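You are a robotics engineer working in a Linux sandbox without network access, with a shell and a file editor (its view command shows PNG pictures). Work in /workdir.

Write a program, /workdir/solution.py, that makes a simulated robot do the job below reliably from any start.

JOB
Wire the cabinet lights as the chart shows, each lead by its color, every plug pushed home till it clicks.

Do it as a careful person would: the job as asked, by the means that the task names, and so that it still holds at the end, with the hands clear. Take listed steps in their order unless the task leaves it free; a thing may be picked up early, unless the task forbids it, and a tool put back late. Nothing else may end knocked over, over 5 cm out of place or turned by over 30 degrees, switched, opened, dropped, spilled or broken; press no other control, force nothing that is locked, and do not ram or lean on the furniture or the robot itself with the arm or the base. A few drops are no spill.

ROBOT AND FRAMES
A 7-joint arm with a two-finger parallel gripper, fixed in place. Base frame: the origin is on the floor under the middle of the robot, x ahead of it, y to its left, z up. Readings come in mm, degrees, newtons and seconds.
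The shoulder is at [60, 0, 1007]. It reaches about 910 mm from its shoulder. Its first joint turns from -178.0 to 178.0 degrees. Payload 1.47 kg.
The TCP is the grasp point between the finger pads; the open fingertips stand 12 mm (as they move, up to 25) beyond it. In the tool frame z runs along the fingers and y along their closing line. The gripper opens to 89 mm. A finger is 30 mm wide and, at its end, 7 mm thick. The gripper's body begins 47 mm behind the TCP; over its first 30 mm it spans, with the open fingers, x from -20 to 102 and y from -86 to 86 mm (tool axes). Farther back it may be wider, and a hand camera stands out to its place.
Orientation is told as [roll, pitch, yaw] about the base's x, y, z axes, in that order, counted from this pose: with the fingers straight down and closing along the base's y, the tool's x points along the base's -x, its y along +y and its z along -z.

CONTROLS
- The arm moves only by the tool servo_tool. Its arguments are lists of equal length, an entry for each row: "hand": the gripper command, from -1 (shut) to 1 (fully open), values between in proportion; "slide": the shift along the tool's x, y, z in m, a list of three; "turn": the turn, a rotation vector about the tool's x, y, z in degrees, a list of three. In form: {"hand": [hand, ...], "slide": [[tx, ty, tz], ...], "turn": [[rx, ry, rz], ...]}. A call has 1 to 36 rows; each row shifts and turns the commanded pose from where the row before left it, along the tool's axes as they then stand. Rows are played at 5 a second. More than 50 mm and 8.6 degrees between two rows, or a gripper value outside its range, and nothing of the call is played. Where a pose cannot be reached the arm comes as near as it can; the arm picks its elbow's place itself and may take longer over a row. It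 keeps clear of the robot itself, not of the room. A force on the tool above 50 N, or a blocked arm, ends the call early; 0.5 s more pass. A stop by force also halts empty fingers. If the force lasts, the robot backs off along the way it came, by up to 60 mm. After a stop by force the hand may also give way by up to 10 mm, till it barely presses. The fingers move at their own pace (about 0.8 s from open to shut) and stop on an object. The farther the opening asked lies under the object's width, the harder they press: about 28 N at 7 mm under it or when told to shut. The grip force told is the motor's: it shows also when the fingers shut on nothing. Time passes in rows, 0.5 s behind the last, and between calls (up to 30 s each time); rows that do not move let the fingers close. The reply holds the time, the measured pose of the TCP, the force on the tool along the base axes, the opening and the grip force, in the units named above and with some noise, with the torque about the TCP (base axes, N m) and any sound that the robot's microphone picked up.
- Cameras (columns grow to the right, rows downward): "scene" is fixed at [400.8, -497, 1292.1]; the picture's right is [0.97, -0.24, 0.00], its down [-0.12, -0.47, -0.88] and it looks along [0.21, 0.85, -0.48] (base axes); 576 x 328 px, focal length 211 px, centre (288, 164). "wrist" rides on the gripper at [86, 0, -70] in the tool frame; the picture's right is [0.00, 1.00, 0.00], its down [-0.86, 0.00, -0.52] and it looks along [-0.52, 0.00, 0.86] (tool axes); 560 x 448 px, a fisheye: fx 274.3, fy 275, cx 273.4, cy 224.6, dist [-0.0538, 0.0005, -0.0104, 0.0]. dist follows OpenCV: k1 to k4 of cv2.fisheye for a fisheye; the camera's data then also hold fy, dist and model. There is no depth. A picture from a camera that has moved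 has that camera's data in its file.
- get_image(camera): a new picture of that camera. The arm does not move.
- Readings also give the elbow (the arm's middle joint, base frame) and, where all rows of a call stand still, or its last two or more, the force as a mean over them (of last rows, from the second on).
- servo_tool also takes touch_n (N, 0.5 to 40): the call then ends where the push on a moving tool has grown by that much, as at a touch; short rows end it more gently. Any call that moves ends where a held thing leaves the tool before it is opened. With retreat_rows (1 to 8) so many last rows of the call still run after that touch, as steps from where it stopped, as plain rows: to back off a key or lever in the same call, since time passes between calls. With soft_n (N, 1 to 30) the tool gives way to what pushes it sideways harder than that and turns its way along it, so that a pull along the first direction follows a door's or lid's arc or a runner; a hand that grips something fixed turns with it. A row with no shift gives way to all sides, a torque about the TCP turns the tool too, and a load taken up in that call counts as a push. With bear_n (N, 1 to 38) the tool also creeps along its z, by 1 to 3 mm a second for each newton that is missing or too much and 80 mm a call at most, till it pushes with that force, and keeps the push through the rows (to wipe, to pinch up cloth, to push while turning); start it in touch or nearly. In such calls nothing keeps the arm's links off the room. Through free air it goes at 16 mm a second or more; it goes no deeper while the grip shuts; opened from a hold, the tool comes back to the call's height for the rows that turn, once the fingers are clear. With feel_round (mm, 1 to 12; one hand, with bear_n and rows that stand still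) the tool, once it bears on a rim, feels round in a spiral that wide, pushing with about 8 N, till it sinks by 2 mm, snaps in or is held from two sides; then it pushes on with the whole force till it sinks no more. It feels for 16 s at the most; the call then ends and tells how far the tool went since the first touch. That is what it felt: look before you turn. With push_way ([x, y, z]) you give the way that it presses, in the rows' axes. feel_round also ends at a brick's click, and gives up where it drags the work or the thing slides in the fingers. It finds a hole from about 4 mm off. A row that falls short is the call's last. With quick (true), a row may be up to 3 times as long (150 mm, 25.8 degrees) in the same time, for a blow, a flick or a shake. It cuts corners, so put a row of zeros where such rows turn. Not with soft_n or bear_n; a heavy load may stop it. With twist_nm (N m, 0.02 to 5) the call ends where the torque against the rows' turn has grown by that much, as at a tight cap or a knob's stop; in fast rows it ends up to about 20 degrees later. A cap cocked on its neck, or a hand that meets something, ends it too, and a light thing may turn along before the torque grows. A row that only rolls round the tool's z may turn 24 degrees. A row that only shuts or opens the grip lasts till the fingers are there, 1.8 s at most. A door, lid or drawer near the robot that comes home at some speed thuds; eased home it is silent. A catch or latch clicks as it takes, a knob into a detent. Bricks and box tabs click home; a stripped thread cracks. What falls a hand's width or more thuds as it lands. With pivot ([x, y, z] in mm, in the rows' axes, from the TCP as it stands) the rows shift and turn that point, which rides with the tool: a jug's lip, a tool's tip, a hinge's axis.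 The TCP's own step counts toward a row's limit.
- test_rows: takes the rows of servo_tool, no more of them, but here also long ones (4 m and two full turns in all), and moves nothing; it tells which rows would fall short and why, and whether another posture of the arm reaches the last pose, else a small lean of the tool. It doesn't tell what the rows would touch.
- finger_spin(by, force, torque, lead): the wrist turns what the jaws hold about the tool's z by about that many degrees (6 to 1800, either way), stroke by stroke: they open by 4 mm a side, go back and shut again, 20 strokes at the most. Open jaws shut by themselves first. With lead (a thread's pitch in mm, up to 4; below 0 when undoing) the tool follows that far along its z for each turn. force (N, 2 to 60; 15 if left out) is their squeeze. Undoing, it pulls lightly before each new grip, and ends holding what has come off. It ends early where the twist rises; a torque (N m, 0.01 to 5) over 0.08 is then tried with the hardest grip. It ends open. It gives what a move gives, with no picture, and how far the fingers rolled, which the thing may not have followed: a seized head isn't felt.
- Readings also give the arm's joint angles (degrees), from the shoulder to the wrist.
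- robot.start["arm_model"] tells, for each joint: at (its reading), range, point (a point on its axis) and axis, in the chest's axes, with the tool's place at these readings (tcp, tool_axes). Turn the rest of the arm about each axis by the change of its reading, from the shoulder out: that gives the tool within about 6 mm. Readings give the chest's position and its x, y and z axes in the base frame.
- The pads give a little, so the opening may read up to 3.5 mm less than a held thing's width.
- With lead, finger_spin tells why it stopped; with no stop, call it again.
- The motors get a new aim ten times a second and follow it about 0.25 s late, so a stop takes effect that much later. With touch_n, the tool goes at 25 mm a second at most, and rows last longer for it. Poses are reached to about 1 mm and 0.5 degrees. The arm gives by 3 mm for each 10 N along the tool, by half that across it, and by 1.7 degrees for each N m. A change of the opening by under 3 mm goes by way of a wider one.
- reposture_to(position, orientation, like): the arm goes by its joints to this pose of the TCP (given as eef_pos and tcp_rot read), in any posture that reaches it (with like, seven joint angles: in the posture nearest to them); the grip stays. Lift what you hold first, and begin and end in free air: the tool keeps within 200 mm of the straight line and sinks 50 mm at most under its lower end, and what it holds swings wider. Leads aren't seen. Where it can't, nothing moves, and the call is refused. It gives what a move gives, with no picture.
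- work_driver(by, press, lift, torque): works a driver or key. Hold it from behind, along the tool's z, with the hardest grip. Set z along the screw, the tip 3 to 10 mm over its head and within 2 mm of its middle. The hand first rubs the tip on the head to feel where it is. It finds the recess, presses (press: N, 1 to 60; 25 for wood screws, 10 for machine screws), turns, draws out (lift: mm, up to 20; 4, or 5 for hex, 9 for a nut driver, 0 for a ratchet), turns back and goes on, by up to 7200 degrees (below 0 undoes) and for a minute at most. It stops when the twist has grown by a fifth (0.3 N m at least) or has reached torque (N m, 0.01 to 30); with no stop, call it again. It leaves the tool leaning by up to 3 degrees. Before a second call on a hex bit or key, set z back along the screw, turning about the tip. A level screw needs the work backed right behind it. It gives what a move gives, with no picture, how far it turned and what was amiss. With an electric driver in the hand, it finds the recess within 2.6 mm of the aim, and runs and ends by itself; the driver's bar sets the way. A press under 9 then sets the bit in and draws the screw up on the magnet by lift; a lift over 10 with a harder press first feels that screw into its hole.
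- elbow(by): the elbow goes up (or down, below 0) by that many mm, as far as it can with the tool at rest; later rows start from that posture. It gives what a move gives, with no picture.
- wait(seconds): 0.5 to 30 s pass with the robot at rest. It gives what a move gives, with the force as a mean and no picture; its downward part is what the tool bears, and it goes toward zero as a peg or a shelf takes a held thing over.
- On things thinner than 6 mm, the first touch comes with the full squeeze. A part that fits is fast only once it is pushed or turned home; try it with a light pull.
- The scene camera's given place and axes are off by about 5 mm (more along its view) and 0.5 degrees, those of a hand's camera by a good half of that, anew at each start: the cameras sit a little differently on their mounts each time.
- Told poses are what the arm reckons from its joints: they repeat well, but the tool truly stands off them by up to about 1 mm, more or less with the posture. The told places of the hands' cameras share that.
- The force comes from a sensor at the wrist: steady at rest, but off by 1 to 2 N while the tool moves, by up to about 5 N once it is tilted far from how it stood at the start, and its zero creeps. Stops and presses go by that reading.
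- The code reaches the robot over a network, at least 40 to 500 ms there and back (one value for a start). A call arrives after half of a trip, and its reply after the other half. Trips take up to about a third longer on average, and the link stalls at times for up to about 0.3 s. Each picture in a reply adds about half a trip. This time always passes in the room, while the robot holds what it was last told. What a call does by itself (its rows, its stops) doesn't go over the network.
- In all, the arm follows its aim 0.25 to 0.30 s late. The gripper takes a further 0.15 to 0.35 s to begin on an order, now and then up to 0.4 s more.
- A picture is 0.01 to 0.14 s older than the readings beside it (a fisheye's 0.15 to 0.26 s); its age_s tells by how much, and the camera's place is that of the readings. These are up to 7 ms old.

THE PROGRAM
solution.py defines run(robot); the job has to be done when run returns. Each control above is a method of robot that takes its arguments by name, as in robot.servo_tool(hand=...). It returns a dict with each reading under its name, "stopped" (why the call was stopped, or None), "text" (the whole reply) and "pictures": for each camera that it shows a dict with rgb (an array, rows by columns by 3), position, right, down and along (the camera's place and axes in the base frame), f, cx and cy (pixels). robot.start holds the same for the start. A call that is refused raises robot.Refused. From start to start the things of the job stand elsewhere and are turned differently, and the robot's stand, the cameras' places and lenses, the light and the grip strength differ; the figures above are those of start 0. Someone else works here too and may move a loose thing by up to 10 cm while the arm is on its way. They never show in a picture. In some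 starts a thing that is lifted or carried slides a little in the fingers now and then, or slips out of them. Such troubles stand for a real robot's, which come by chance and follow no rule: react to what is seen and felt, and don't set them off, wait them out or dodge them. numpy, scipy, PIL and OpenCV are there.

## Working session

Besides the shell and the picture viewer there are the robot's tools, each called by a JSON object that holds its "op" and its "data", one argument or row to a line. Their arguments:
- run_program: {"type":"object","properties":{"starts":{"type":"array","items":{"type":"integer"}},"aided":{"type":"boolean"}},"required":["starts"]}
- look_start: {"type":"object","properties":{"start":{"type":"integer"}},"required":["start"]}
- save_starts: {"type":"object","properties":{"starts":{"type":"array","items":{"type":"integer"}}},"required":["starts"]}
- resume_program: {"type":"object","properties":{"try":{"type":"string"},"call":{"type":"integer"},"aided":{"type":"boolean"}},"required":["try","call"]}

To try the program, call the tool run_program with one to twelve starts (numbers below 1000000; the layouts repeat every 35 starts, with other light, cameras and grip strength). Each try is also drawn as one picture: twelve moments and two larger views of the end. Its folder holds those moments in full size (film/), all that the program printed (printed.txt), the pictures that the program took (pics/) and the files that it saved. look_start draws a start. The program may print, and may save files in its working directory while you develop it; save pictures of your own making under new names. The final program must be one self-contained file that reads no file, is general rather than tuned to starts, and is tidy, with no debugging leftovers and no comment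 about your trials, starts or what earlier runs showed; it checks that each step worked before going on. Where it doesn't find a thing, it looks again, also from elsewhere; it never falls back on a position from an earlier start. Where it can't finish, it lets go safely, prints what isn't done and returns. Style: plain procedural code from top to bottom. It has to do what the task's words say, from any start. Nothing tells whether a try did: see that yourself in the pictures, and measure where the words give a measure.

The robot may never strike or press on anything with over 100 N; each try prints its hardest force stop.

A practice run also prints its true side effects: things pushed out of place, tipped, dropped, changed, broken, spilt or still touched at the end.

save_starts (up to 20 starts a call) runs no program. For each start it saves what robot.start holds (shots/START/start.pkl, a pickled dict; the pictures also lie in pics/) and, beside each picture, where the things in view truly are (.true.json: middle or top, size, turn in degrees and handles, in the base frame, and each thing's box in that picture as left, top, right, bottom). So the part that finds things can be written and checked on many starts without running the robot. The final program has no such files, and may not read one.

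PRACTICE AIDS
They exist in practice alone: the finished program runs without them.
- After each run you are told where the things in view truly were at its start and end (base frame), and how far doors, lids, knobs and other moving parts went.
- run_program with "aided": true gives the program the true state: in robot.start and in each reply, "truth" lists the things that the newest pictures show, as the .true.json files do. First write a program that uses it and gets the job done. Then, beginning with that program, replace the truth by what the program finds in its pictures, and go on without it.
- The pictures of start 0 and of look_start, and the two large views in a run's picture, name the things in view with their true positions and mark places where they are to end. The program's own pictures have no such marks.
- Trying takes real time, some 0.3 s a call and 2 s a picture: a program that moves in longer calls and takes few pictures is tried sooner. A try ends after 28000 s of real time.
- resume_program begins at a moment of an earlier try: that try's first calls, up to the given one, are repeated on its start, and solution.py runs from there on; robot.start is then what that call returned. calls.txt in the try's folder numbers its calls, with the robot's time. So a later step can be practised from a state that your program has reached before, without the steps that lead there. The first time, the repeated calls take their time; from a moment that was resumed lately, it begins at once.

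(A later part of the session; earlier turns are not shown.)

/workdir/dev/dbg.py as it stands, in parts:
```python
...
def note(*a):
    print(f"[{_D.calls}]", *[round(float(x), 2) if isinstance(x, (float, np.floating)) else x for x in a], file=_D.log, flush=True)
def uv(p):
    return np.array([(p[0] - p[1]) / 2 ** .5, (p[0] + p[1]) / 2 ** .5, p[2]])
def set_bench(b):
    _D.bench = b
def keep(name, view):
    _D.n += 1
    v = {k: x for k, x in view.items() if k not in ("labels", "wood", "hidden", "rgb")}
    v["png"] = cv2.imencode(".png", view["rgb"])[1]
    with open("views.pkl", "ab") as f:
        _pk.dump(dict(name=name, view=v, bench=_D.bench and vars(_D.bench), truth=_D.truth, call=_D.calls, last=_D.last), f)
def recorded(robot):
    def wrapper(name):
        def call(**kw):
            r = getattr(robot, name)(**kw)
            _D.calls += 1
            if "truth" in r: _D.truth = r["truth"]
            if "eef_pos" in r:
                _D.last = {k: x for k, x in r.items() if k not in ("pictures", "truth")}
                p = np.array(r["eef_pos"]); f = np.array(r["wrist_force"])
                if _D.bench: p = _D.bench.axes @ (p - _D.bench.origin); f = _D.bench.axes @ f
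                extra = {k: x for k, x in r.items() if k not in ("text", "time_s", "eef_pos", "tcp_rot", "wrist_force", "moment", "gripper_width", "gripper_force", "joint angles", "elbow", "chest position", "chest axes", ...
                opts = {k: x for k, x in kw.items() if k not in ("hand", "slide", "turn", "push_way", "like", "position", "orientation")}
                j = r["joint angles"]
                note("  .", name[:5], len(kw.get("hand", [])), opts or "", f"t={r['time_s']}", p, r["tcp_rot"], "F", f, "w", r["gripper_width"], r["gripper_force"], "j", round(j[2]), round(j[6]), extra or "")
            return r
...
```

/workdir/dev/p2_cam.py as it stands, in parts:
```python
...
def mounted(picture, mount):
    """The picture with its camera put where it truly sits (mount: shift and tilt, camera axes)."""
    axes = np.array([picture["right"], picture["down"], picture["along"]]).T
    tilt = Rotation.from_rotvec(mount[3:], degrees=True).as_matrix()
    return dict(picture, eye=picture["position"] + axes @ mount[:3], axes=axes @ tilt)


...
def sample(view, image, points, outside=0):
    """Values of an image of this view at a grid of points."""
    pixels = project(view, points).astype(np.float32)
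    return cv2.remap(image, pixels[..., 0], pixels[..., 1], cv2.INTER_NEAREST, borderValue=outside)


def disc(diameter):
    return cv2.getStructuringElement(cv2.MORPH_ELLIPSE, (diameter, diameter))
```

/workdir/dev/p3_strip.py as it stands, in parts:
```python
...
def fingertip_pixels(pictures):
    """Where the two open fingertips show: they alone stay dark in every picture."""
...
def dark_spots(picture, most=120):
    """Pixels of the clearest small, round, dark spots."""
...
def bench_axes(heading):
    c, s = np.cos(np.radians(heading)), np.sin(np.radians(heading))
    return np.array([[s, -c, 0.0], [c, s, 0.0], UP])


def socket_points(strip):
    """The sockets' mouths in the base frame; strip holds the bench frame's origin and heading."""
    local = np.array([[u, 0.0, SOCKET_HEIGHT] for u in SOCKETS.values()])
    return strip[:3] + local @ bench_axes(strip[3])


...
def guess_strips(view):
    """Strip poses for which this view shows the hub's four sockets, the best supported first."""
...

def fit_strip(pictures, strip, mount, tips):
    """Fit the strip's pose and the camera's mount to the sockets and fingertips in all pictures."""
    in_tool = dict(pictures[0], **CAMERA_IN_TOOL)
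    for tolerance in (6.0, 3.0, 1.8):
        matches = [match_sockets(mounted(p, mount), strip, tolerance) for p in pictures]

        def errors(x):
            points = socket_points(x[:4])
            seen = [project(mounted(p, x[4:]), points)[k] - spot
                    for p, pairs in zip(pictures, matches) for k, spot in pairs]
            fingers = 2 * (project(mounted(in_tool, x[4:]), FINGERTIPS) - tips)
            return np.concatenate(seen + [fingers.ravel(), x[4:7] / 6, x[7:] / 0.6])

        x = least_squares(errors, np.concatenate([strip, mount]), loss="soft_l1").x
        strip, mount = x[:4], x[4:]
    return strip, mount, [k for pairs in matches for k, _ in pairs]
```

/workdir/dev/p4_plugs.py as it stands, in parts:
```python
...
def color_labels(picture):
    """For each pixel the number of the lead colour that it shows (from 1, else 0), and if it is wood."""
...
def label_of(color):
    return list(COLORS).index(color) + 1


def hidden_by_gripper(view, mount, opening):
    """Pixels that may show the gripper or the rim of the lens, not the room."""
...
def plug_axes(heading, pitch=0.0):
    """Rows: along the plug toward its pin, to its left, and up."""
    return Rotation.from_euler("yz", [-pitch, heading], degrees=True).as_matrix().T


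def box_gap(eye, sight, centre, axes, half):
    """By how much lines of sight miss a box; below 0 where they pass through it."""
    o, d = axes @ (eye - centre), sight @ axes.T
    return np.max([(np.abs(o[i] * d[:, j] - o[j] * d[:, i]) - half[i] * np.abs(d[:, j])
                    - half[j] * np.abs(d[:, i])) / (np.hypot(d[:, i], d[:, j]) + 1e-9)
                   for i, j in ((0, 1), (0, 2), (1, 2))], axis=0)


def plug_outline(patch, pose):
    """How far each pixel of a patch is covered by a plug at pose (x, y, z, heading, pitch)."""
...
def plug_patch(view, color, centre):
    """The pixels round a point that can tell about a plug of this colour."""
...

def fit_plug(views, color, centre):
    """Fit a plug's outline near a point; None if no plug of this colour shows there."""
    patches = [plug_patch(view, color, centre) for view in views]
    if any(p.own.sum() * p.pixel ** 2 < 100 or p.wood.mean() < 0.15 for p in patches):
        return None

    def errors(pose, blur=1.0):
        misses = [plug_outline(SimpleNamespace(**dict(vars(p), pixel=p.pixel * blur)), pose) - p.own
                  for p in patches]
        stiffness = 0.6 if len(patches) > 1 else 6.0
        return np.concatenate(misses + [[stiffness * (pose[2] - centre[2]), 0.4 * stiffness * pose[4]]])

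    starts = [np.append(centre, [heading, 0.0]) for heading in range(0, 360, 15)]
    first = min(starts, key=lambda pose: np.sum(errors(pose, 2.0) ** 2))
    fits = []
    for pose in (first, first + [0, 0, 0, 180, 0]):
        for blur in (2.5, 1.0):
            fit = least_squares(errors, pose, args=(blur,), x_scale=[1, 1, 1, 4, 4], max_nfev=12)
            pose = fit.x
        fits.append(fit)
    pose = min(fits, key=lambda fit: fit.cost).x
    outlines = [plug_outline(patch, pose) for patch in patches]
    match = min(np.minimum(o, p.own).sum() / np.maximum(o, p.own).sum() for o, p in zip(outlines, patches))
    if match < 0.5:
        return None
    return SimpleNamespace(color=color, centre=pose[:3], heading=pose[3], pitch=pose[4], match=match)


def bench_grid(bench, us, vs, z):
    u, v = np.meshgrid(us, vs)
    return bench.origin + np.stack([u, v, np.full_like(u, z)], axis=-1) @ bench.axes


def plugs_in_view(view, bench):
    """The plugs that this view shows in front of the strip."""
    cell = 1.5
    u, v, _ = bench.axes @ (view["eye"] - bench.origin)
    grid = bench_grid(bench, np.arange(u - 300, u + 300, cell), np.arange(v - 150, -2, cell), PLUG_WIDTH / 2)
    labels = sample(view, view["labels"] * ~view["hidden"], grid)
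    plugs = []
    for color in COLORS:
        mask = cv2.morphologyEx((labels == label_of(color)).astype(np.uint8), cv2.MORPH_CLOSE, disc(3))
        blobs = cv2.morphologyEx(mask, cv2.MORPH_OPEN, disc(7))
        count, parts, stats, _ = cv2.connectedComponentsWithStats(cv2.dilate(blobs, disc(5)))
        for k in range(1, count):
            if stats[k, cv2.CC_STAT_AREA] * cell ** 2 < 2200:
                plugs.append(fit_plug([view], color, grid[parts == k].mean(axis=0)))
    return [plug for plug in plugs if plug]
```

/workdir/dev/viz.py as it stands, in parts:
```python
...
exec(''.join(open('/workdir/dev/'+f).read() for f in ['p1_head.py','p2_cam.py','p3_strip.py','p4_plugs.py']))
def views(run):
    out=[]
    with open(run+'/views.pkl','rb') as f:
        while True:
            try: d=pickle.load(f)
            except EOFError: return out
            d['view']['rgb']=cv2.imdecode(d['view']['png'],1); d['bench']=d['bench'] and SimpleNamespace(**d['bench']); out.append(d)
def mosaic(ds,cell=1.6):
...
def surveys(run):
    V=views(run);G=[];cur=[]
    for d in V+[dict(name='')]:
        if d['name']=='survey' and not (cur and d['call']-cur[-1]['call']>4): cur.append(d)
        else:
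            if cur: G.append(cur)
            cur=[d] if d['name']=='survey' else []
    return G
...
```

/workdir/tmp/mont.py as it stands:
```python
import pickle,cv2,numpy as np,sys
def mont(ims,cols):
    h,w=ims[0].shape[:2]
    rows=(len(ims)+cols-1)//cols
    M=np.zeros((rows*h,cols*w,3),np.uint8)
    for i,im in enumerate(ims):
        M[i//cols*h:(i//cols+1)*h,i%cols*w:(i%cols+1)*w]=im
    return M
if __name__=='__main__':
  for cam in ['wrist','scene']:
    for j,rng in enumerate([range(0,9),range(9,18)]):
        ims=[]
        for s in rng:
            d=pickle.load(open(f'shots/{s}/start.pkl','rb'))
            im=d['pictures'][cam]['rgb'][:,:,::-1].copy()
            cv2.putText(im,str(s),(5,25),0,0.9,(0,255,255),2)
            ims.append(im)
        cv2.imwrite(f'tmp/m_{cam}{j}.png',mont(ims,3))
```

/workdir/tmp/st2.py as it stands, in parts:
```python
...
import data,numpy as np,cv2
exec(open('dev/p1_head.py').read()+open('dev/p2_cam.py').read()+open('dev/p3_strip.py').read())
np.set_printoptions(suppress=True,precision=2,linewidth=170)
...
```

View /workdir/tmp/show.png

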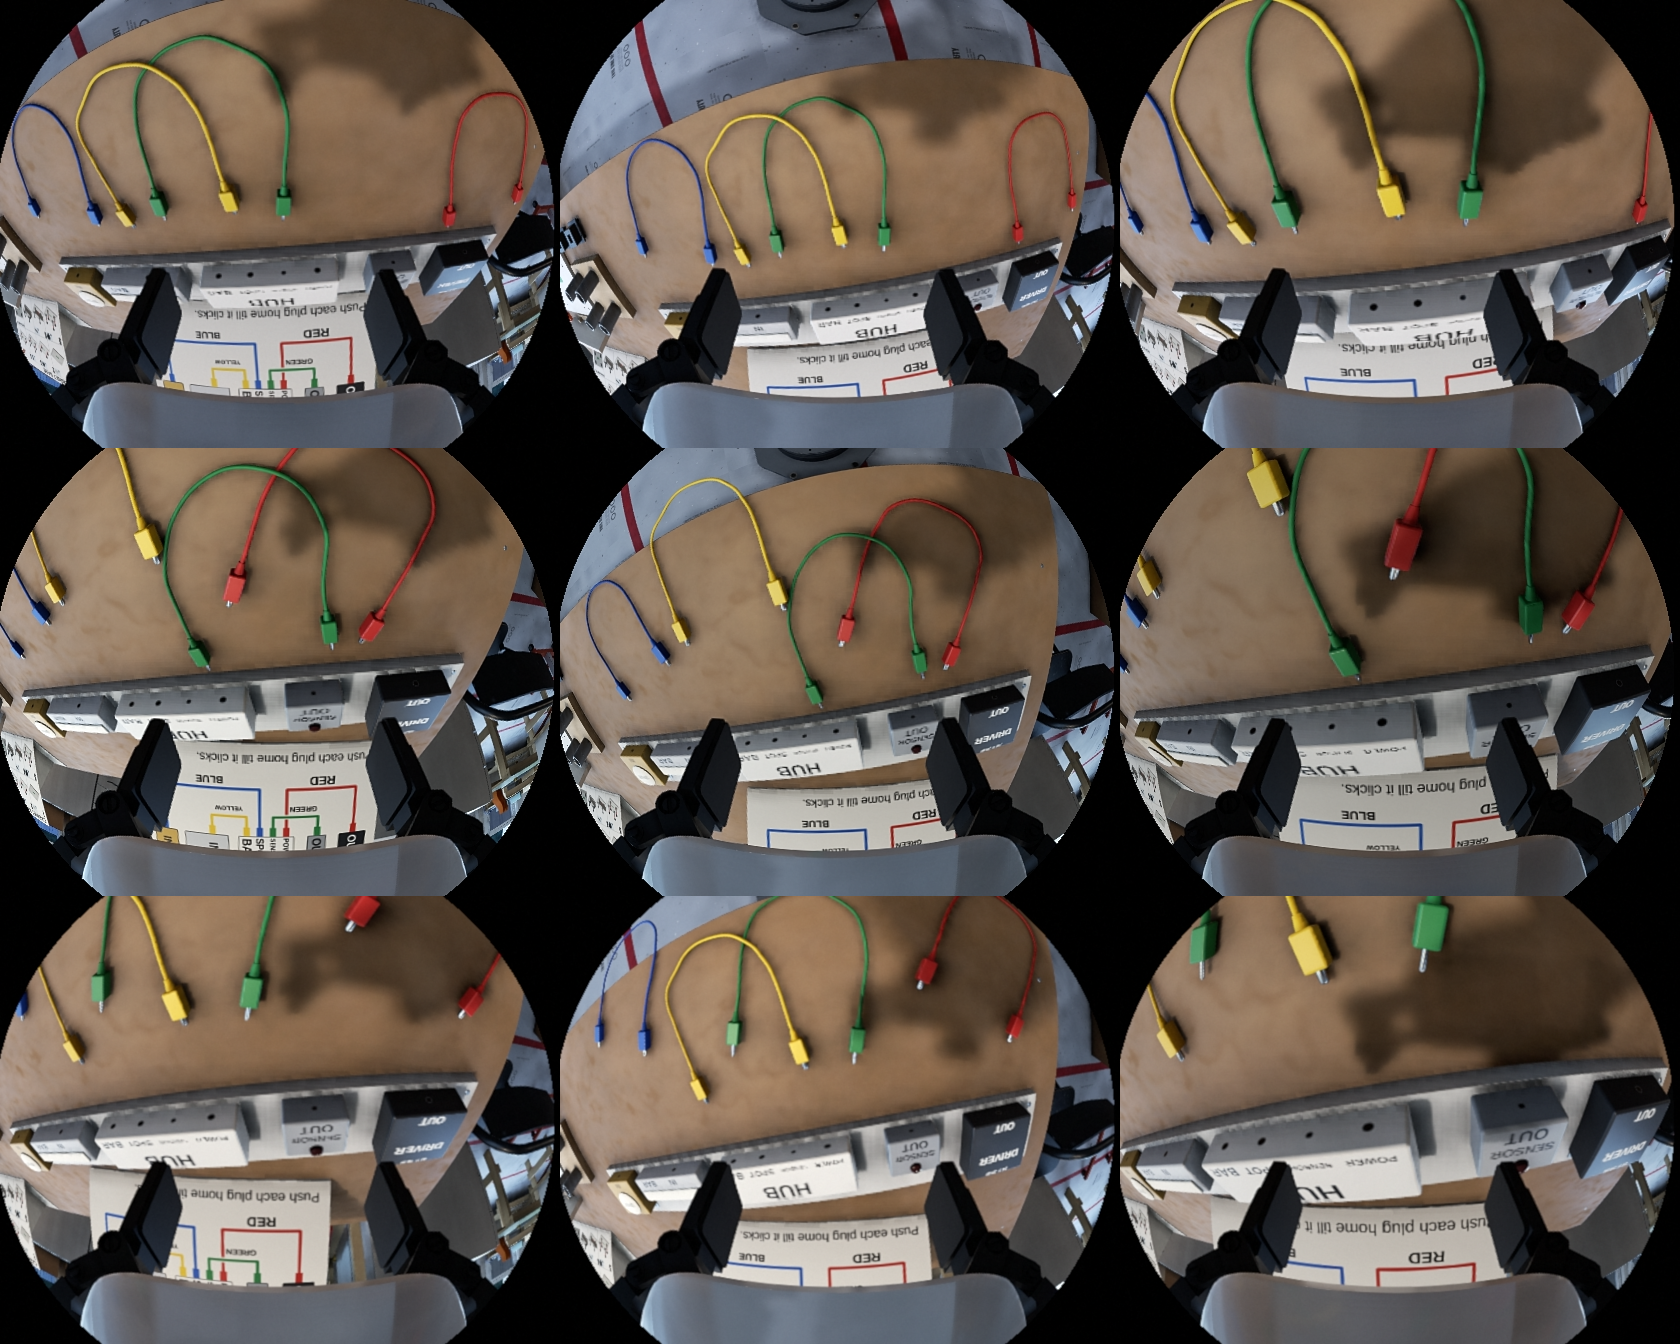

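```bash
cd /workdir && mkdir -p dev/old && cp dev/p*.py dev/old/ && cat > dev/p1_head.py <<'E'
"""Wire the cabinet lights: plug each coloured lead into the sockets that the chart gives it.

Lengths are in mm, angles in degrees.  The bench frame has its origin on the bench top, under
the middle of the hub's front face: u runs along the row of sockets, v into them, z up.
"""
from collections import Counter
from itertools import combinations, groupby
from types import SimpleNamespace

import cv2
import numpy as np
from scipy.optimize import least_squares
from scipy.spatial.transform import Rotation

# The strip of devices: its sockets from left to right, each with its place along u.
SOCKETS = {"driver OUT": -270.0, "sensor OUT": -155.0, "hub POWER": -60.0, "hub SENSOR": -20.0,
           "hub SPOT": 20.0, "hub BAR": 60.0, "bar IN": 165.0, "spot IN": 320.0}
SOCKET_HEIGHT = 36.0
BOARD_EDGE = -10.0
BENCH_EDGE = -290.0

# The leads: hue range and least saturation of each colour, and the length of its plugs' pins.
COLORS = {"red": (-25, 11, 0.42), "green": (85, 178, 0.25),
          "yellow": (38, 70, 0.42), "blue": (205, 255, 0.36)}
PIN = {"red": 10.0, "green": 14.0, "yellow": 10.0, "blue": 10.0}
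PLUG_WIDTH = 14.0
PLUG_LENGTH = 26.0
LEAD_LENGTH = 410.0

# The hand, in tool axes: the camera's told place, and the rear edges of the fully open fingertips.
CAMERA_IN_TOOL = {"position": np.array([86.2, 0.0, -70.3]), "right": [0.0, 1.0, 0.0],
                  "down": [-0.8561, 0.0, -0.5168], "along": [-0.5168, 0.0, 0.8561]}
FINGERTIPS = np.array([[14.55, -48.85, 10.9], [14.55, 48.85, 10.9]])
FULL_OPENING = 89.0
PICK_OPENING = 22.0
FINGER_REACH = 25.2
FINGER_HALF_WIDTH = 15.0

# The arm: the wrist lies behind the TCP and inward of the tool's axis.
SHOULDER = np.array([60.0, 0.0, 1007.0])
WRIST_BEHIND, WRIST_INWARD, WRIST_REACH = 247.0, 76.0, 636.0
LEAST_WRIST_MARGIN = -22.0
CARRY_HEIGHT = 65.0

UP = np.array([0.0, 0.0, 1.0])
FINGERS_DOWN = np.diag([-1.0, 1.0, -1.0])


E
python3 - <<'E'
import re
s=open('dev/old/p3_strip.py').read()
s=s.replace('''def socket_points(strip):''','''def on_bench(bench, u, v, z):
    """Points of the base frame from their places in the bench frame."""
    return bench.origin + np.stack(np.broadcast_arrays(u, v, z), axis=-1) @ bench.axes


def in_bench(bench, points):
    return (points - bench.origin) @ bench.axes.T


def socket_points(strip):''')
open('dev/p3_strip.py','w').write(s)
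s=open('dev/old/p4_plugs.py').read()
s=s.replace('''def fit_plug(views''','''def plug_match(patch, pose):
    """The share that a plug's outline and its colour have in common."""
    outline = plug_outline(patch, pose)
    return np.minimum(outline, patch.own).sum() / (np.maximum(outline, patch.own).sum() + 1e-9)


def fit_plug(views''')
s=s.replace('''    outlines = [plug_outline(patch, pose) for patch in patches]
    match = min(np.minimum(o, p.own).sum() / np.maximum(o, p.own).sum() for o, p in zip(outlines, patches))
''','''    match = min(plug_match(patch, pose) for patch in patches)
''')
s=s.replace('''def bench_grid(bench, us, vs, z):
    u, v = np.meshgrid(us, vs)
    return bench.origin + np.stack([u, v, np.full_like(u, z)], axis=-1) @ bench.axes


''','')
s=s.replace('''"""The plugs that this view shows in front of the strip."""''','''"""The plugs that this view shows lying on the bench."""''')
s=s.replace('''    u, v, _ = bench.axes @ (view["eye"] - bench.origin)
    grid = bench_grid(bench, np.arange(u - 300, u + 300, cell), np.arange(v - 150, -2, cell), PLUG_WIDTH / 2)
''','''    us = in_bench(bench, view["eye"])[0] + np.arange(-300, 300, cell)
    grid = on_bench(bench, us, np.arange(BENCH_EDGE, BOARD_EDGE, cell)[:, None], PLUG_WIDTH / 2)
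''')
s=s.replace('''    return [plug for plug in plugs if plug]
''','''    return [p for p in plugs if p and BENCH_EDGE + 5 < in_bench(bench, p.centre)[1] < BOARD_EDGE - 5]


def gap_at_socket(view, bench, color, u):
    """How far the plug in a socket stands off the device's face; None if none of this colour is in it."""
    home = on_bench(bench, u, -PLUG_LENGTH / 2, SOCKET_HEIGHT)
    patch = plug_patch(view, color, home)
    gaps = np.arange(-3, PIN[color], 0.25)
    matches = [plug_match(patch, np.append(home - gap * bench.axes[1], [bench.heading, 0])) for gap in gaps]
    note("gap", color, u, gaps[np.argmax(matches)], max(matches))  #DBG
    return gaps[np.argmax(matches)] if max(matches) > 0.5 else None


# ---------------------------------------------------------------- cables and the chart

def labels_at(views, points):
    """The lead colours at a grid of points, each as the nearest view that has it in sight shows it."""
    labels = [sample(view, view["labels"], points) for view in views]
    distances = [np.linalg.norm(points - view["eye"], axis=-1) + 1000 * out_of_sight(view, points)
                 for view in views]
    return np.take_along_axis(np.array(labels), np.argmin(distances, axis=0)[None], axis=0)[0]


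def out_of_sight(view, points):
    return sample(view, view["hidden"].astype(np.uint8), points, outside=1) > 0


def follow_cable(views, bench, plug):
    """Points on a plug's cable, from the plug on: how far along each is, its place, its heading."""
    step, turns = 6.0, np.arange(-40, 41, 5)
    point = np.append(plug.centre[:2], bench.origin[2] + 3) - 22 * plug_axes(plug.heading)[0]
    heading, course = plug.heading, []
    for length in np.arange(22 + step, LEAD_LENGTH / 2, step):
        backward = -np.array([plug_axes(heading + turn)[0] for turn in turns])
        labels = labels_at(views, point + backward[:, None] * np.arange(2, 22, 2)[:, None])
        own = labels == label_of(plug.color)
        if not own.any():
            break
        best = np.argmax(own.sum(axis=1) + 0.5 * (~own & (labels > 0)).sum(axis=1) - np.abs(turns) / 30)
        point, heading = point + step * backward[best], heading + turns[best]
        course.append((length, point, heading))
    return course


def in_the_way(views, bench, color, centre, heading, lowest):
    """Whether the board, or a cable or plug above that height, is where the fingers would come down."""
    axes = plug_axes(heading)
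    along, across, up = np.meshgrid(np.arange(-24, 15, 1.5), np.arange(-19.5, 20, 1.5), np.arange(lowest, 40, 2))
    foot = np.append(centre[:2], bench.origin[2])
    points = (foot + np.stack([along, across, up], axis=-1) @ axes).reshape(len(along), -1, 3)
    if in_bench(bench, points)[..., 1].max() > BOARD_EDGE + 2:
        return True
    filled, seen = np.ones(points.shape[:2], bool), 0
    for view in views:
        labels = sample(view, cv2.dilate(view["labels"], disc(3)), points)
        sight = (points - view["eye"]).reshape(-1, 3)
        sight /= np.linalg.norm(sight, axis=1, keepdims=True)
        itself = box_gap(view["eye"], sight, foot + 7 * UP - 15 * axes[0], axes, [32, 11, 10]) < 0
        unseen = out_of_sight(view, points)
        filled &= unseen | (labels > 0) & ~(itself.reshape(labels.shape) & (labels == label_of(color)))
        seen = seen + ~unseen
    return np.sum(filled & (seen > 0)) > 12


def chart_colors(view, bench):
    """The colours of the chart's lines where they meet its sockets, from left to right; else None."""
    us, zs = np.arange(-350, 350, 1.0), np.arange(260, 0, -1.0)[:, None]
    votes = Counter()
    for slope in np.arange(-0.2, 0.21, 0.04):
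        for row in sample(view, view["labels"] * ~view["hidden"], on_bench(bench, us, 220, zs + slope * us)):
            runs = [(label, len(list(run))) for label, run in groupby(row.tolist())]
            lines = tuple(label for label, width in runs if label and width > 1)
            if sorted(lines) == sorted(2 * [label_of(color) for color in COLORS]):
                votes[lines] += 1
    note("chart", votes.most_common(3))  #DBG
    for lines, count in votes.most_common(1):
        if count > max(10, 0.7 * sum(votes.values())):
            return [list(COLORS)[label - 1] for label in lines]
    return None
''')
open('dev/p4_plugs.py','w').write(s)
E
cat > dev/p5_arm.py <<'E'
# ---------------------------------------------------------------- moving the arm

def wrap(angle):
    return (angle + 180) % 360 - 180


def tool_axes(heading, lean=0.0):
    """Fingers down with the camera behind them as seen along heading, the tips leaning forward."""
    return Rotation.from_euler("yz", [-lean, heading], degrees=True).as_matrix() @ FINGERS_DOWN


def measured_pose(reply):
    turn = Rotation.from_euler("xyz", reply["tcp_rot"], degrees=True).as_matrix()
    return np.array(reply["eef_pos"], float), turn @ FINGERS_DOWN


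def shifted(pose, shift):
    return pose[0] + shift, pose[1]


def rows_through(pose, goals, step):
    """Slides and turns that lead from a pose through the given ones, in straight lines."""
    slides, turns = [], []
    for goal in goals:
        shift = goal[0] - pose[0]
        turn = Rotation.from_matrix(pose[1].T @ goal[1]).as_rotvec(degrees=True)
        count = int(np.ceil(max(1, np.linalg.norm(shift) / step, np.linalg.norm(turn) / 8)))
        for k in range(count):
            axes = pose[1] @ Rotation.from_rotvec(turn * k / count, degrees=True).as_matrix()
            slides.append((axes.T @ shift / count / 1000).tolist())
            turns.append((turn / count).tolist())
        pose = goal
    return slides, turns


def move(arm, *goals, step=45.0, opening=None, rest=0, **options):
    """Go through poses (position, axes), then stand for rest rows; False if it ends on the way.

    Rows count from the commanded pose, arm.pose; the readings in free air keep it from drifting.
    """
    if opening is not None:
        arm.hand = 2 * opening / FULL_OPENING - 1
    slides, turns = rows_through(arm.pose, goals, step)
    slides, turns = slides + [[0, 0, 0]] * rest, turns + [[0, 0, 0]] * rest
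    for first in range(0, len(slides), 36):
        part = slice(first, first + 36)
        arm.reply = arm.robot.servo_tool(hand=[arm.hand] * len(slides[part]), slide=slides[part],
                                         turn=turns[part], **options)
        arm.clicked |= any(sound in str(arm.reply.get("heard")) for sound in ("click", "snap"))
        if arm.reply["stopped"] or "out of reach" in arm.reply["text"] or "bear_n" in options:
            arm.pose = measured_pose(arm.reply)
            return False
    arm.pose = goals[-1] if goals else arm.pose
    if np.linalg.norm(arm.reply["wrist_force"]) < 2:
        position, axes = measured_pose(arm.reply)
        arm.pose = (arm.pose[0] + position) / 2, Rotation.from_matrix([arm.pose[1], axes]).mean().as_matrix()
    return True


def lean_to_reach(position, heading):
    """The least forward lean with which the hand gets to a place; None if it is out of reach."""
    for lean in (3, 9, 15, 21):
        along = tool_axes(heading, lean)[:, 2]
        flange = position - WRIST_BEHIND * along - SHOULDER
        outward = flange - along * (flange @ along)
        if np.linalg.norm(flange - WRIST_INWARD * outward / np.linalg.norm(outward)) < WRIST_REACH:
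            return lean
    return None


def bearing(position):
    return np.degrees(np.arctan2(position[1] - SHOULDER[1], position[0] - SHOULDER[0]))


def wrist_side(arm):
    """The last joint can't pass its stop, which it meets where the hand heads straight outward.

    On side +1 the hand can head to the right of that, on side -1 to the left of it.
    """
    return 1 if arm.reply["joint angles"][6] < 0 else -1


def wrist_margin(position, heading, side):
    """How far the hand's heading lies on the good side of the stop; the elbow makes up a little."""
    return (side * (bearing(position) - heading) + 90) % 360 - 90


def outward_pose(arm, position, lean=0.0):
    heading = bearing(position) - 12 * wrist_side(arm)
    return position, tool_axes(heading, max(lean, lean_to_reach(position, heading) or 24))


def travel(arm, goal, **options):
    """Go to a pose in free air, turning the hand the way round that keeps the wrist off its stop."""
    side, ends = wrist_side(arm), (arm.pose, goal)
    margins = [wrist_margin(position, np.degrees(np.arctan2(-axes[0, 1], axes[1, 1])), side)
               for position, axes in ends]
    middle = (arm.pose[0] + goal[0]) / 2
    detour = [(middle, tool_axes(bearing(middle) - side * np.mean(margins)))] if np.ptp(margins) > 110 else []
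    return move(arm, *detour, goal, **options)


def change_wrist_side(arm, bench):
    """Wind the last joint round to the other side of its stop, with an empty hand, in free air."""
    side, heading = -wrist_side(arm), bearing(arm.pose[0])
    position = np.append((SHOULDER + 440 * plug_axes(heading)[0])[:2], bench.origin[2] + 190)
    travel(arm, outward_pose(arm, position))
    arm.reply = arm.robot.reposture_to(position=position.tolist(), orientation=[0, 0, heading - 20 * side],
                                       like=[heading, 5, 0, 105, 0, 60, -side * 160])
    arm.pose = measured_pose(arm.reply)


def look(arm, pose, opening=FULL_OPENING):
    """A wrist picture from a pose, with the camera's true place and the lead colours that it shows."""
    travel(arm, pose, opening=opening, rest=2)
    view = mounted(arm.robot.get_image(camera="wrist")["pictures"]["wrist"], arm.mount)
    view["labels"], view["wood"] = color_labels(view)
    view["hidden"] = hidden_by_gripper(view, arm.mount, arm.reply["gripper_width"])
    return view


def look_down_on(arm, point, opening=FULL_OPENING):
    return look(arm, outward_pose(arm, point + 25 * plug_axes(bearing(point))[0] + 100 * UP), opening)


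E
cat > dev/p6_main.py <<'E'
# ---------------------------------------------------------------- looking round

def find_bench(arm):
    """Look round for the strip and measure it, and the camera's mount, from close by."""
    pictures = []
    for direction in (50, 25, 75, 0, 100, -25, -50, 125):
        pictures.append(look(arm, outward_pose(arm, SHOULDER + 470 * plug_axes(direction)[0] - 100 * UP, 18)))
        pictures[-1]["spots"] = dark_spots(pictures[-1])
        if len(pictures) < 3:
            continue
        for guess in [strip for picture in pictures for strip in guess_strips(picture)[:2]]:
            bench, mount, seen = fit_strip(pictures, guess, arm.mount)
            if seen >= 6:
                for u in (-200, 0, 220):
                    pictures.append(look(arm, outward_pose(arm, on_bench(bench, u, -85, 90), 12)))
                    pictures[-1]["spots"] = dark_spots(pictures[-1])
                bench, arm.mount, seen = fit_strip(pictures, np.append(bench.origin, bench.heading), mount)
                note("strip", uv(bench.origin), bench.heading, arm.mount, seen)  #DBG
                return bench
    return None


def read_chart(arm, bench):
    """The colour of lead that the chart gives each socket."""
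    for u, v, z in ((0, -60, 200), (60, -30, 170), (-60, -90, 230), (0, -120, 150)):
        view = look(arm, outward_pose(arm, on_bench(bench, u, v, z), 42))
        keep("chart", view)  #DBG
        colors = chart_colors(view, bench)
        if colors:
            return dict(zip(SOCKETS, colors))
    return None


def survey(arm, bench, shift):
    """Views of the whole bench in front of the strip, and the loose plugs in them."""
    us = np.array([-220, 40, 300]) + shift[0]
    views, found = [], []
    for u in us if in_bench(bench, arm.pose[0])[0] < us[1] else us[::-1]:
        views.append(look(arm, outward_pose(arm, on_bench(bench, u, -140 + shift[1], 190))))
        keep("survey", views[-1])  #DBG
        found += [(plug.match - np.linalg.norm(plug.centre - views[-1]["eye"]) / 2000, plug)
                  for plug in plugs_in_view(views[-1], bench)]
    plugs = []
    for _, plug in sorted(found, key=lambda entry: -entry[0]):
        mates = [other for other in plugs if other.color == plug.color]
        if len(mates) < 2 and all(np.linalg.norm(mate.centre - plug.centre) > 15 for mate in mates):
            plugs.append(plug)
    note("survey", *[f"{p.color[0]}({in_bench(bench, p.centre)[0]:.0f},{in_bench(bench, p.centre)[1]:.0f},{wrap(p.heading - bench.heading):.0f},{p.match:.2f})" for p in sorted(plugs, key=lambda p: p.color)])  #DBG
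    return views, sorted(plugs, key=lambda plug: in_bench(bench, plug.centre)[0])


# ---------------------------------------------------------------- choosing the next plug

def cable_course(bench, job):
    """Roughly where the lead will lie, in u and v, once this plug is in its socket."""
    u, share = SOCKETS[job.socket], np.linspace(0, 1, 40)[:, None]
    if job.last:
        span = SOCKETS[job.other_socket] - u
        depth = 0.58 * LEAD_LENGTH - 0.4 * abs(span)
        return np.hstack([u + span * (1 - np.cos(np.pi * share)) / 2, -depth * np.sin(np.pi * share) ** 0.7])
    bend = in_bench(bench, job.plug.centre - 130 * plug_axes(job.plug.heading)[0])[:2]
    return (1 - share) ** 2 * np.array([u, -20]) + 2 * share * (1 - share) * [u, -90] + share ** 2 * bend


def job_margin(bench, job, side):
    return min(wrist_margin(job.plug.centre, job.plug.heading, side),
               wrist_margin(on_bench(bench, SOCKETS[job.socket], -20, 0), bench.heading, side))


def graspable(views, bench, plug):
    return (lean_to_reach(plug.centre + 60 * UP, plug.heading) is not None
            and not in_the_way(views, bench, plug.color, plug.centre, plug.heading, 9))


def choose_job(arm, bench, wiring, seated, views, plugs, tries):
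    """The plug and socket to do next: a free plug whose lead won't bury or drag other plugs."""
    pairs = {color: [name for name in SOCKETS if wiring[name] == color] for color in COLORS}
    jobs = []
    for color, pair in pairs.items():
        empty = [name for name in pair if name not in seated]
        loose = [plug for plug in plugs if plug.color == color]
        for k, plug in enumerate(loose if empty else []):
            place = in_bench(bench, plug.centre)
            socket = empty[k] if len(empty) == len(loose) else min(empty, key=lambda n: abs(SOCKETS[n] - place[0]))
            other_socket = pair[1 - pair.index(socket)]
            job = SimpleNamespace(plug=plug, socket=socket, other_socket=other_socket, last=len(empty) == 1)
            mates = [mate.centre for mate in loose if mate is not plug]
            job.other_end = in_bench(bench, mates[0])[:2] if mates else np.array([SOCKETS[other_socket], -20])
            course = cable_course(bench, job)
            gaps = [np.linalg.norm(course - in_bench(bench, other.centre)[:2], axis=1).min()
                    for other in plugs if other is not plug]
            buries = sum(np.clip((45 - gap) / 25, 0, 1) for gap in gaps)
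            drags = 0 if job.last else max(0, np.linalg.norm(job.other_end - [SOCKETS[socket], 0]) - 230) / 80
            spans = any(SOCKETS[pair[0]] < SOCKETS[a] and SOCKETS[b] < SOCKETS[pair[1]] and not {a, b} <= seated
                        for a, b in pairs.values())
            job.cost = (buries + drags + 4 * spans + 1.5 * (not graspable(views, bench, plug)) + tries[socket]
                        + 0.2 * (job_margin(bench, job, wrist_side(arm)) < -10))
            jobs.append(job)
    note("jobs", *[f"{j.socket}:{j.cost:.1f}" for j in jobs])  #DBG
    return min(jobs, key=lambda job: job.cost, default=None)


# ---------------------------------------------------------------- handling plugs

def grip_at(lean):
    """How to hold a plug at its rear with this lean: its middle lies ahead of the TCP and below it."""
    c, s = np.cos(np.radians(lean)), np.sin(np.radians(lean))
    tip_height = max(1.5, 5.2 - lean / 4)
    return SimpleNamespace(lean=lean, ahead=FINGER_REACH * s + FINGER_HALF_WIDTH * c + 3.5 - PLUG_LENGTH / 2,
                           below=FINGER_REACH * c + FINGER_HALF_WIDTH * s + tip_height - PLUG_WIDTH / 2)


def holding_pose(centre, heading, grip):
    return centre - grip.ahead * plug_axes(heading)[0] + grip.below * UP, tool_axes(heading, grip.lean)


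def socket_pose(bench, socket, grip, gap):
    """The hand's pose with its plug in line with a socket, the plug's body gap short of the face."""
    centre = on_bench(bench, SOCKETS[socket], -gap - PLUG_LENGTH / 2, SOCKET_HEIGHT)
    return holding_pose(centre, bench.heading, grip)


def holds_plug(arm):
    return abs(arm.reply["gripper_width"] - PLUG_WIDTH) < 0.6 and arm.reply["gripper_force"] > 10


def let_go(arm, bench):
    """Ease off, open the fingers and rise clear of everything."""
    move(arm, measured_pose(arm.reply), step=5)
    move(arm, opening=PICK_OPENING + 2, rest=2)
    height = in_bench(bench, arm.pose[0])[2]
    move(arm, shifted(arm.pose, max(10, CARRY_HEIGHT + 40 - height) * UP), step=20)


def pick_up(arm, bench, plug, first_view, lean):
    """Take a plug and lift it; gives the grip, or None with the hand empty."""
    grip = grip_at(lean)
    view = look(arm, shifted(holding_pose(plug.centre, plug.heading, grip), 45 * UP), PICK_OPENING)
    keep("hover", view)  #DBG
    plug = fit_plug([first_view, view], plug.color, plug.centre)
    if plug is None:
        return None
    note("plug", plug.color, in_bench(bench, plug.centre), wrap(plug.heading - bench.heading), plug.pitch, plug.match, "lean", lean)  #DBG
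    centre = np.append(plug.centre[:2], bench.origin[2] + PLUG_WIDTH / 2)
    pose = holding_pose(centre, plug.heading, grip)
    if move(arm, shifted(pose, 30 * UP), pose, step=5, touch_n=3):
        move(arm, opening=0, rest=2)
        grip.below = arm.reply["eef_pos"][2] - centre[2]
        lift = shifted(pose, (CARRY_HEIGHT - PLUG_WIDTH / 2) * UP)
        if holds_plug(arm) and move(arm, lift, step=5, touch_n=5) and holds_plug(arm):
            snapshot(arm, "held")  #DBG
            return grip
    note("PICK FAILED")  #DBG
    let_go(arm, bench)
    return None


def push_home(arm, bench, socket, grip):
    """Push the held plug in till it clicks, feeling for the hole if it meets the face; else draw it back."""
    arm.clicked = False
    move(arm, socket_pose(bench, socket, grip, -9), step=2, rest=1, touch_n=22)
    note("depth", in_bench(bench, measured_pose(arm.reply)[0]) - in_bench(bench, socket_pose(bench, socket, grip, 0)[0]), arm.clicked)  #DBG
    if not arm.clicked and holds_plug(arm):
        note("FEEL")  #DBG
        move(arm, rest=3, bear_n=22, feel_round=6, push_way=(arm.pose[1].T @ bench.axes[1]).tolist())
    if not arm.clicked:
        move(arm, socket_pose(bench, socket, grip, 30), step=5)
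    return arm.clicked


def plug_in(arm, bench, job, grip):
    """Carry the held plug over everything to its socket and push it home; False if that fails."""
    pin = PIN[job.plug.color]
    above = shifted(socket_pose(bench, job.socket, grip, pin + 16), (CARRY_HEIGHT - SOCKET_HEIGHT) * UP)
    before = socket_pose(bench, job.socket, grip, pin + 5)
    return (travel(arm, above, step=10, touch_n=5) and move(arm, before, step=5, touch_n=5) and holds_plug(arm)
            and not snapshot(arm, "before")  #DBG
            and push_home(arm, bench, job.socket, grip))


def lay_down(arm, bench, views, job, grip):
    """Put the held plug on a clear spot near its socket, with slack in its lead, pointing at the strip."""
    u = SOCKETS[job.socket]
    spots = [np.array([u + du, v]) for du in range(-160, 161, 20) for v in range(-170, -50, 20)]
    spots.sort(key=lambda s: np.linalg.norm(s - [u, -70]) + 3 * max(0, np.linalg.norm(s - job.other_end) - 210))
    centres = (on_bench(bench, *spot, PLUG_WIDTH / 2 + 1) for spot in spots)
    centre = next((c for c in centres if not in_the_way(views, bench, job.plug.color, c, bench.heading, 2)),
                  job.plug.centre)
    side = wrist_side(arm)
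    heading = bearing(centre) - side * max(-10, wrist_margin(centre, bench.heading, side))
    pose = holding_pose(centre, heading, grip)
    note("LAY DOWN", in_bench(bench, centre), wrap(heading - bench.heading))  #DBG
    lift = pose[0][2] + CARRY_HEIGHT - PLUG_WIDTH / 2
    move(arm, (np.append(arm.pose[0][:2], lift), arm.pose[1]), step=5, touch_n=5)
    if travel(arm, (np.append(pose[0][:2], lift), pose[1]), step=10, touch_n=5) or holds_plug(arm):
        move(arm, (np.append(arm.pose[0][:2], pose[0][2]), arm.pose[1]), step=5, touch_n=3)


def pull_free(arm, bench, views, plug):
    """Take a plug's cable where it lies open and draw the plug to there; False if it is nowhere open."""
    for length, point, heading in follow_cable(views, bench, plug):
        goal = point - length * plug_axes(heading)[0]
        if wrist_margin(point, heading, wrist_side(arm)) < -5:
            heading += 180
        if (length > 35 and in_bench(bench, point)[1] > BENCH_EDGE + 35
                and lean_to_reach(point + 60 * UP, heading) == 3
                and not in_the_way(views, bench, plug.color, point, heading, 2)):
            break
    else:
        return False
    note("PULL FREE", plug.color, length, in_bench(bench, point), in_bench(bench, goal), wrap(heading - bench.heading))  #DBG
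    pose = point + (FINGER_REACH - 3) * UP, tool_axes(heading)
    travel(arm, shifted(pose, 70 * UP), opening=PICK_OPENING - 4)
    snapshot(arm, "cable")  #DBG
    move(arm, shifted(pose, 6 * UP), step=5, touch_n=3) and move(arm, shifted(pose, -3 * UP), step=1, touch_n=3)
    move(arm, opening=0, rest=2)
    if 1 < arm.reply["gripper_width"] < 8:
        move(arm, shifted(pose, 14 * UP), shifted(pose, goal - point + 14 * UP), step=5, touch_n=5)
    let_go(arm, bench)
    return True


def connect(arm, bench, views, job):
    """Work on one plug: free it, or turn it for the wrist, or plug it in; True once it is home."""
    view = look_down_on(arm, job.plug.centre, PICK_OPENING)
    keep("top", view)  #DBG
    job.plug = plug = fit_plug([view], job.plug.color, job.plug.centre)
    if plug is None:
        return False
    views = views + [view]
    if not graspable(views, bench, plug) and pull_free(arm, bench, views, plug):
        return False
    side = wrist_side(arm)
    margins = {s: job_margin(bench, job, s) for s in (side, -side)}
    direct = max(margins.values()) > LEAST_WRIST_MARGIN
    if not direct:
        margins = {s: wrist_margin(plug.centre, plug.heading, s) for s in margins}
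    note("job", plug.color, job.socket, side, margins, direct)  #DBG
    if margins[side] < min(-10, margins[-side]):
        change_wrist_side(arm, bench)
    mouth = on_bench(bench, SOCKETS[job.socket], -20, CARRY_HEIGHT)
    lean = max(lean_to_reach(plug.centre + 60 * UP, plug.heading) or 21, lean_to_reach(mouth, bench.heading) or 21)
    grip = pick_up(arm, bench, plug, view, lean)
    if grip is None:
        return False
    done = direct and plug_in(arm, bench, job, grip)
    if not done and arm.reply["gripper_width"] > 1:
        lay_down(arm, bench, views, job, grip)
    let_go(arm, bench)
    return done


def press_again(arm, bench, socket, gap):
    """Take a plug that stands out of its socket and push it home."""
    note("PRESS AGAIN", socket, gap)  #DBG
    mouth = on_bench(bench, SOCKETS[socket], -20, CARRY_HEIGHT)
    if wrist_margin(mouth, bench.heading, wrist_side(arm)) < -10:
        change_wrist_side(arm, bench)
    grip = grip_at(lean_to_reach(mouth, bench.heading) or 21)
    pose = socket_pose(bench, socket, grip, gap)
    travel(arm, shifted(pose, 50 * UP), opening=PICK_OPENING + 2)
    if move(arm, pose, step=5, touch_n=3) and move(arm, opening=0, rest=2) and holds_plug(arm):
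        move(arm, socket_pose(bench, socket, grip, -9), step=2, rest=1, touch_n=22)
    let_go(arm, bench)


def inspect(arm, bench, wiring):
    """The sockets whose plug is seen to be home; one that stands out is pushed home first."""
    seated = set()
    for socket, u in SOCKETS.items():
        for again in (True, False):
            view = look_down_on(arm, on_bench(bench, u, -25, SOCKET_HEIGHT))
            keep("inspect", view)  #DBG
            gap = gap_at_socket(view, bench, wiring[socket], u)
            if gap is None or gap < 1.5 or not again:
                break
            press_again(arm, bench, socket, gap)
        if gap is not None:
            seated.add(socket)
    return seated


# ---------------------------------------------------------------- the job

def run(robot):
    robot = recorded(robot)  #DBG
    arm = SimpleNamespace(robot=robot, reply=robot.start, pose=measured_pose(robot.start), hand=1.0,
                          mount=np.zeros(6), clicked=False)
    bench = find_bench(arm)
    set_bench(bench)  #DBG
    wiring = bench and read_chart(arm, bench)
    if not wiring:
        print("Nothing is wired: the " + ("chart could not be read." if bench else "sockets were not found."))
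        return

    seated, tries, misses = set(), Counter(), 0
    shifts = [(0, 0), (70, -50), (-70, 40), (130, 0)]
    while misses < len(shifts) and sum(tries.values()) < 20:
        views, plugs = survey(arm, bench, shifts[misses])
        job = choose_job(arm, bench, wiring, seated, views, plugs, tries)
        misses = 0 if job else misses + 1
        if job and connect(arm, bench, views, job):
            seated.add(job.socket)
        elif job:
            tries[job.socket] += 0.5
        if len(seated) == len(SOCKETS) or misses == 2:
            seated = inspect(arm, bench, wiring)
            if len(seated) == len(SOCKETS):
                break

    survey(arm, bench, (0, 0))  #DBG
    travel(arm, outward_pose(arm, on_bench(bench, 0, -140, 200)), opening=FULL_OPENING)
    missing = [f"{wiring[socket]} in {socket}" for socket in SOCKETS if socket not in seated]
    print("Not plugged in: " + ", ".join(missing) if missing else "All eight plugs are home.")


E
python3 - <<'E'
s=open('/workdir/dev/p3_strip.py').read()
s=s.replace('''def fit_strip(pictures, strip, mount, tips):
    """Fit the strip's pose and the camera's mount to the sockets and fingertips in all pictures."""
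    in_tool = dict(pictures[0], **CAMERA_IN_TOOL)
''','''def fit_strip(pictures, strip, mount):
    """Fit the bench frame and the camera's mount to sockets and fingertips; also count the sockets seen."""
    in_tool, tips = dict(pictures[0], **CAMERA_IN_TOOL), fingertip_pixels(pictures)
''')
s=s.replace('''    return strip, mount, [k for pairs in matches for k, _ in pairs]
''','''    bench = SimpleNamespace(origin=strip[:3], heading=strip[3], axes=bench_axes(strip[3]))
    return bench, mount, len({k for pairs in matches for k, _ in pairs})
''')
open('/workdir/dev/p3_strip.py','w').write(s)
s=open('/workdir/dev/dbg.py').read()
if 'snapshot' not in s:
    s+='''
def snapshot(arm, name):
    keep(name, mounted(arm.robot.get_image(camera="wrist")["pictures"]["wrist"], arm.mount))
'''
s=s.replace('''and "joints allow" not in k and x}''','''and "joints allow" not in k and not k.startswith("stopped in") and x}
                extra = {k[:12]: (x.replace("stopped in ", "")[:70] if isinstance(x, str) else x) for k, x in extra.items()}''')
open('/workdir/dev/dbg.py','w').write(s)
s=open('/workdir/dev/viz.py').read()
s=s.replace("def views(run):","def note(*a): pass\ndef bench_grid(bench,us,vs,z): return on_bench(bench,us,vs[:,None],z)\ndef views(run):")
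open('/workdir/dev/viz.py','w').write(s)
E
cat > tmp/t1.py <<'E'
import sys;sys.path.insert(0,'dev')
from viz import *
import viz,time
exec(open('dev/p5_arm.py').read());exec(open('dev/p6_main.py').read())
def prep(d):
    v=d['view'];v['labels'],v['wood']=color_labels(v);v['hidden']=hidden_by_gripper(v,np.zeros(6),d['last']['gripper_width']);return v
ims=[]
for g in surveys('runs/007_start0'):
    V=[prep(d) for d in g];bench=g[0]['bench'];im=mosaic(g)
    P=[]
    for v in V:
        for p in plugs_in_view(v,bench):
            if all(np.linalg.norm(p.centre-q.centre)>15 for q in P): P.append(p)
    px=lambda p:(int((in_bench(bench,p)[0]+400)/1.6),int((40-in_bench(bench,p)[1])/1.6))
    t=time.time()
    for p in P:
        ok=graspable(V,bench,p)
        cv2.circle(im,px(p.centre),14,(255,255,255) if ok else (255,0,255),1)
        for L,pt,h in follow_cable(V,bench,p)[::2]:
            cv2.circle(im,px(pt),2,(255,0,255) if in_the_way(V,bench,p.color,pt,h,2) else (255,255,255),-1)
    print(time.time()-t)
    for c,u in [('yellow',60),('yellow',165),('blue',20),('blue',320),('red',-270),('green',-155)]:
        print(c,u,[gap_at_socket(v,bench,c,u) for v in V],end='; ')
    ims.append(im)
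cv2.imwrite('tmp/show.png',mont(ims,3))
E
python3 tmp/t1.py | sed 's/np.float64//g'
```

```text
0.8810391426086426
yellow 60 [None, None, None]; yellow 165 [None, None, None]; blue 20 [None, None, None]; blue 320 [None, None, None]; red -270 [None, None, None]; green -155 [None, None, None]; 0.7751827239990234
yellow 60 [None, None, None]; yellow 165 [(0.25), (1.25), None]; blue 20 [None, None, None]; blue 320 [None, None, None]; red -270 [None, None, None]; green -155 [None, None, None]; 0.723259687423706
yellow 60 [(0.75), (-0.75), (-0.5)]; yellow 165 [(0.5), (0.0), None]; blue 20 [None, None, None]; blue 320 [None, None, None]; red -270 [None, None, None]; green -155 [None, None, None]; 0.6360831260681152
yellow 60 [(-1.25), (-0.5), (0.25)]; yellow 165 [None, (0.5), (-0.25)]; blue 20 [(-1.5), (-1.0), (-1.5)]; blue 320 [None, None, None]; red -270 [None, None, None]; green -155 [None, None, None]; 0.8591434955596924
yellow 60 [(-0.5), (-1.0), (-0.5), (-0.25), (-1.0), (-0.75)]; yellow 165 [(-0.75), (-1.25), (2.75), (0.5), (-1.5), (-1.0)]; blue 20 [(-2.5), (-2.0), (-1.25), (-1.75), (-2.25), (-2.75)]; blue 320 [(-0.25), None, None, None, None, (-0.25)]; red -270 [None, None, None, None, None, None]; green -155 [None, None, None, None, None, None]; 0.2269611358642578
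yellow 60 [(0.25), (-1.5), (-0.5)]; yellow 165 [(0.5), (-2.0), (-0.75)]; blue 20 [(-1.0), (-2.0), (-3.0)]; blue 320 [None, None, (0.5)]; red -270 [(-2.75), (-2.0), None]; green -155 [None, None, None]; 0.3014998435974121
yellow 60 [(-0.5), (-1.5), (-0.25)]; yellow 165 [None, (-1.75), (-1.25)]; blue 20 [(-1.25), (-1.75), (-2.5)]; blue 320 [None, None, (0.0)]; red -270 [(-3.0), (-2.0), None]; green -155 [(1.5), (-2.0), None]; 0.45931029319763184
yellow 60 [(0.0), (0.0), (0.25)]; yellow 165 [None, (-0.75), (-0.25)]; blue 20 [None, None, None]; blue 320 [None, None, None]; red -270 [(-3.0), (-2.0), None]; green -155 [(0.25), (-2.25), None]; 
```

View /workdir/tmp/show.png

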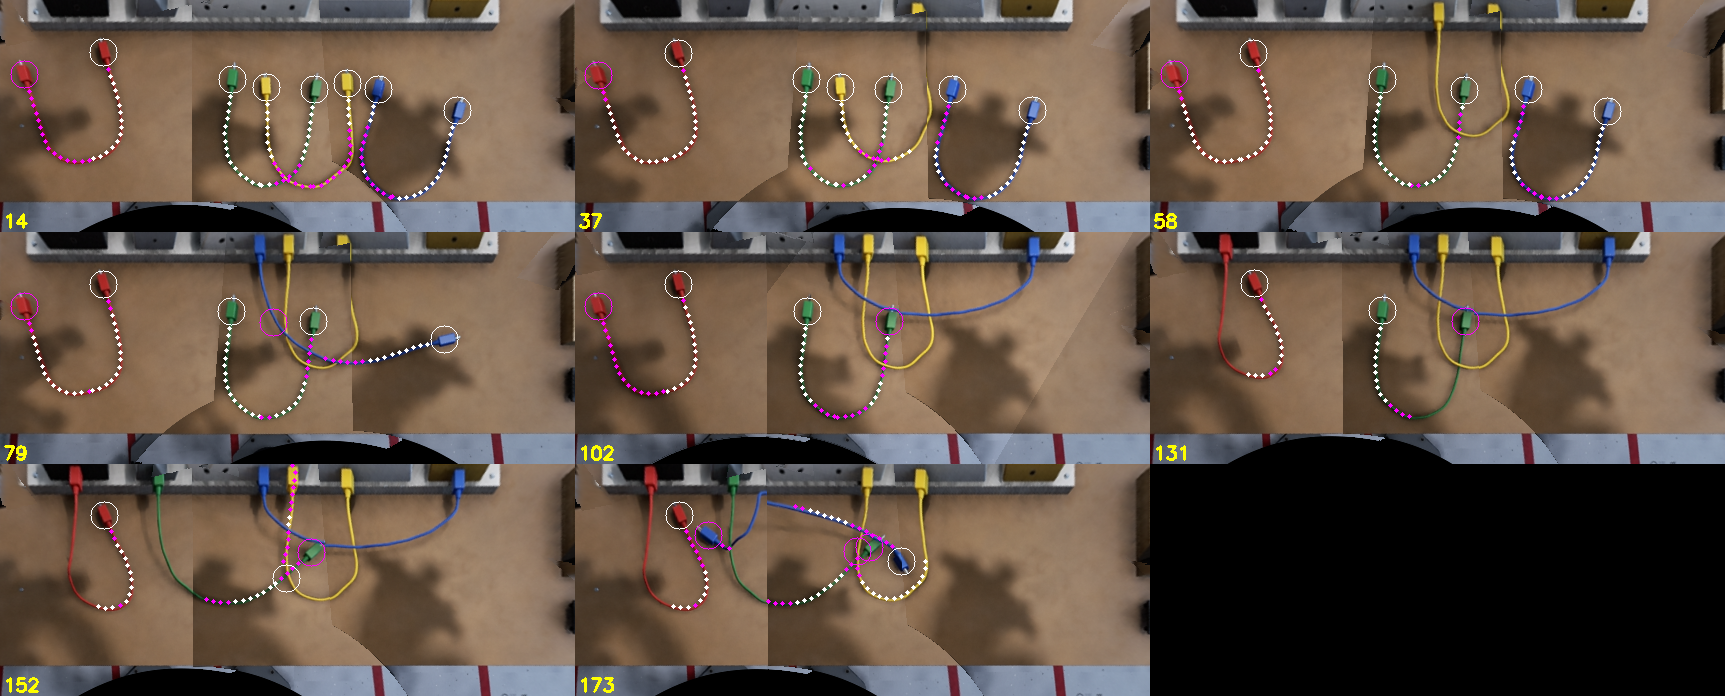

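```bash
cd /workdir && cat > tmp/t2.py <<'E'
import sys;sys.path.insert(0,'dev')
from viz import *
G=surveys('runs/007_start0')
ims=[]
PAL=np.array([[0,0,0],[0,0,255],[0,255,0],[0,255,255],[255,80,0]],'u1')
for g in (G[0],G[6]):
  for d in g:
    v=d['view'];l,w=color_labels(v);h=hidden_by_gripper(v,np.zeros(6),89)
    im=(v['rgb'][:,:,::-1]*.5).astype('u1');im[l>0]=PAL[l[l>0]];im[h]=im[h]//2+60;ims.append(im)
cv2.imwrite('tmp/show.png',mont(ims,3))
E
python3 tmp/t2.py
```

```text
(no output)
```

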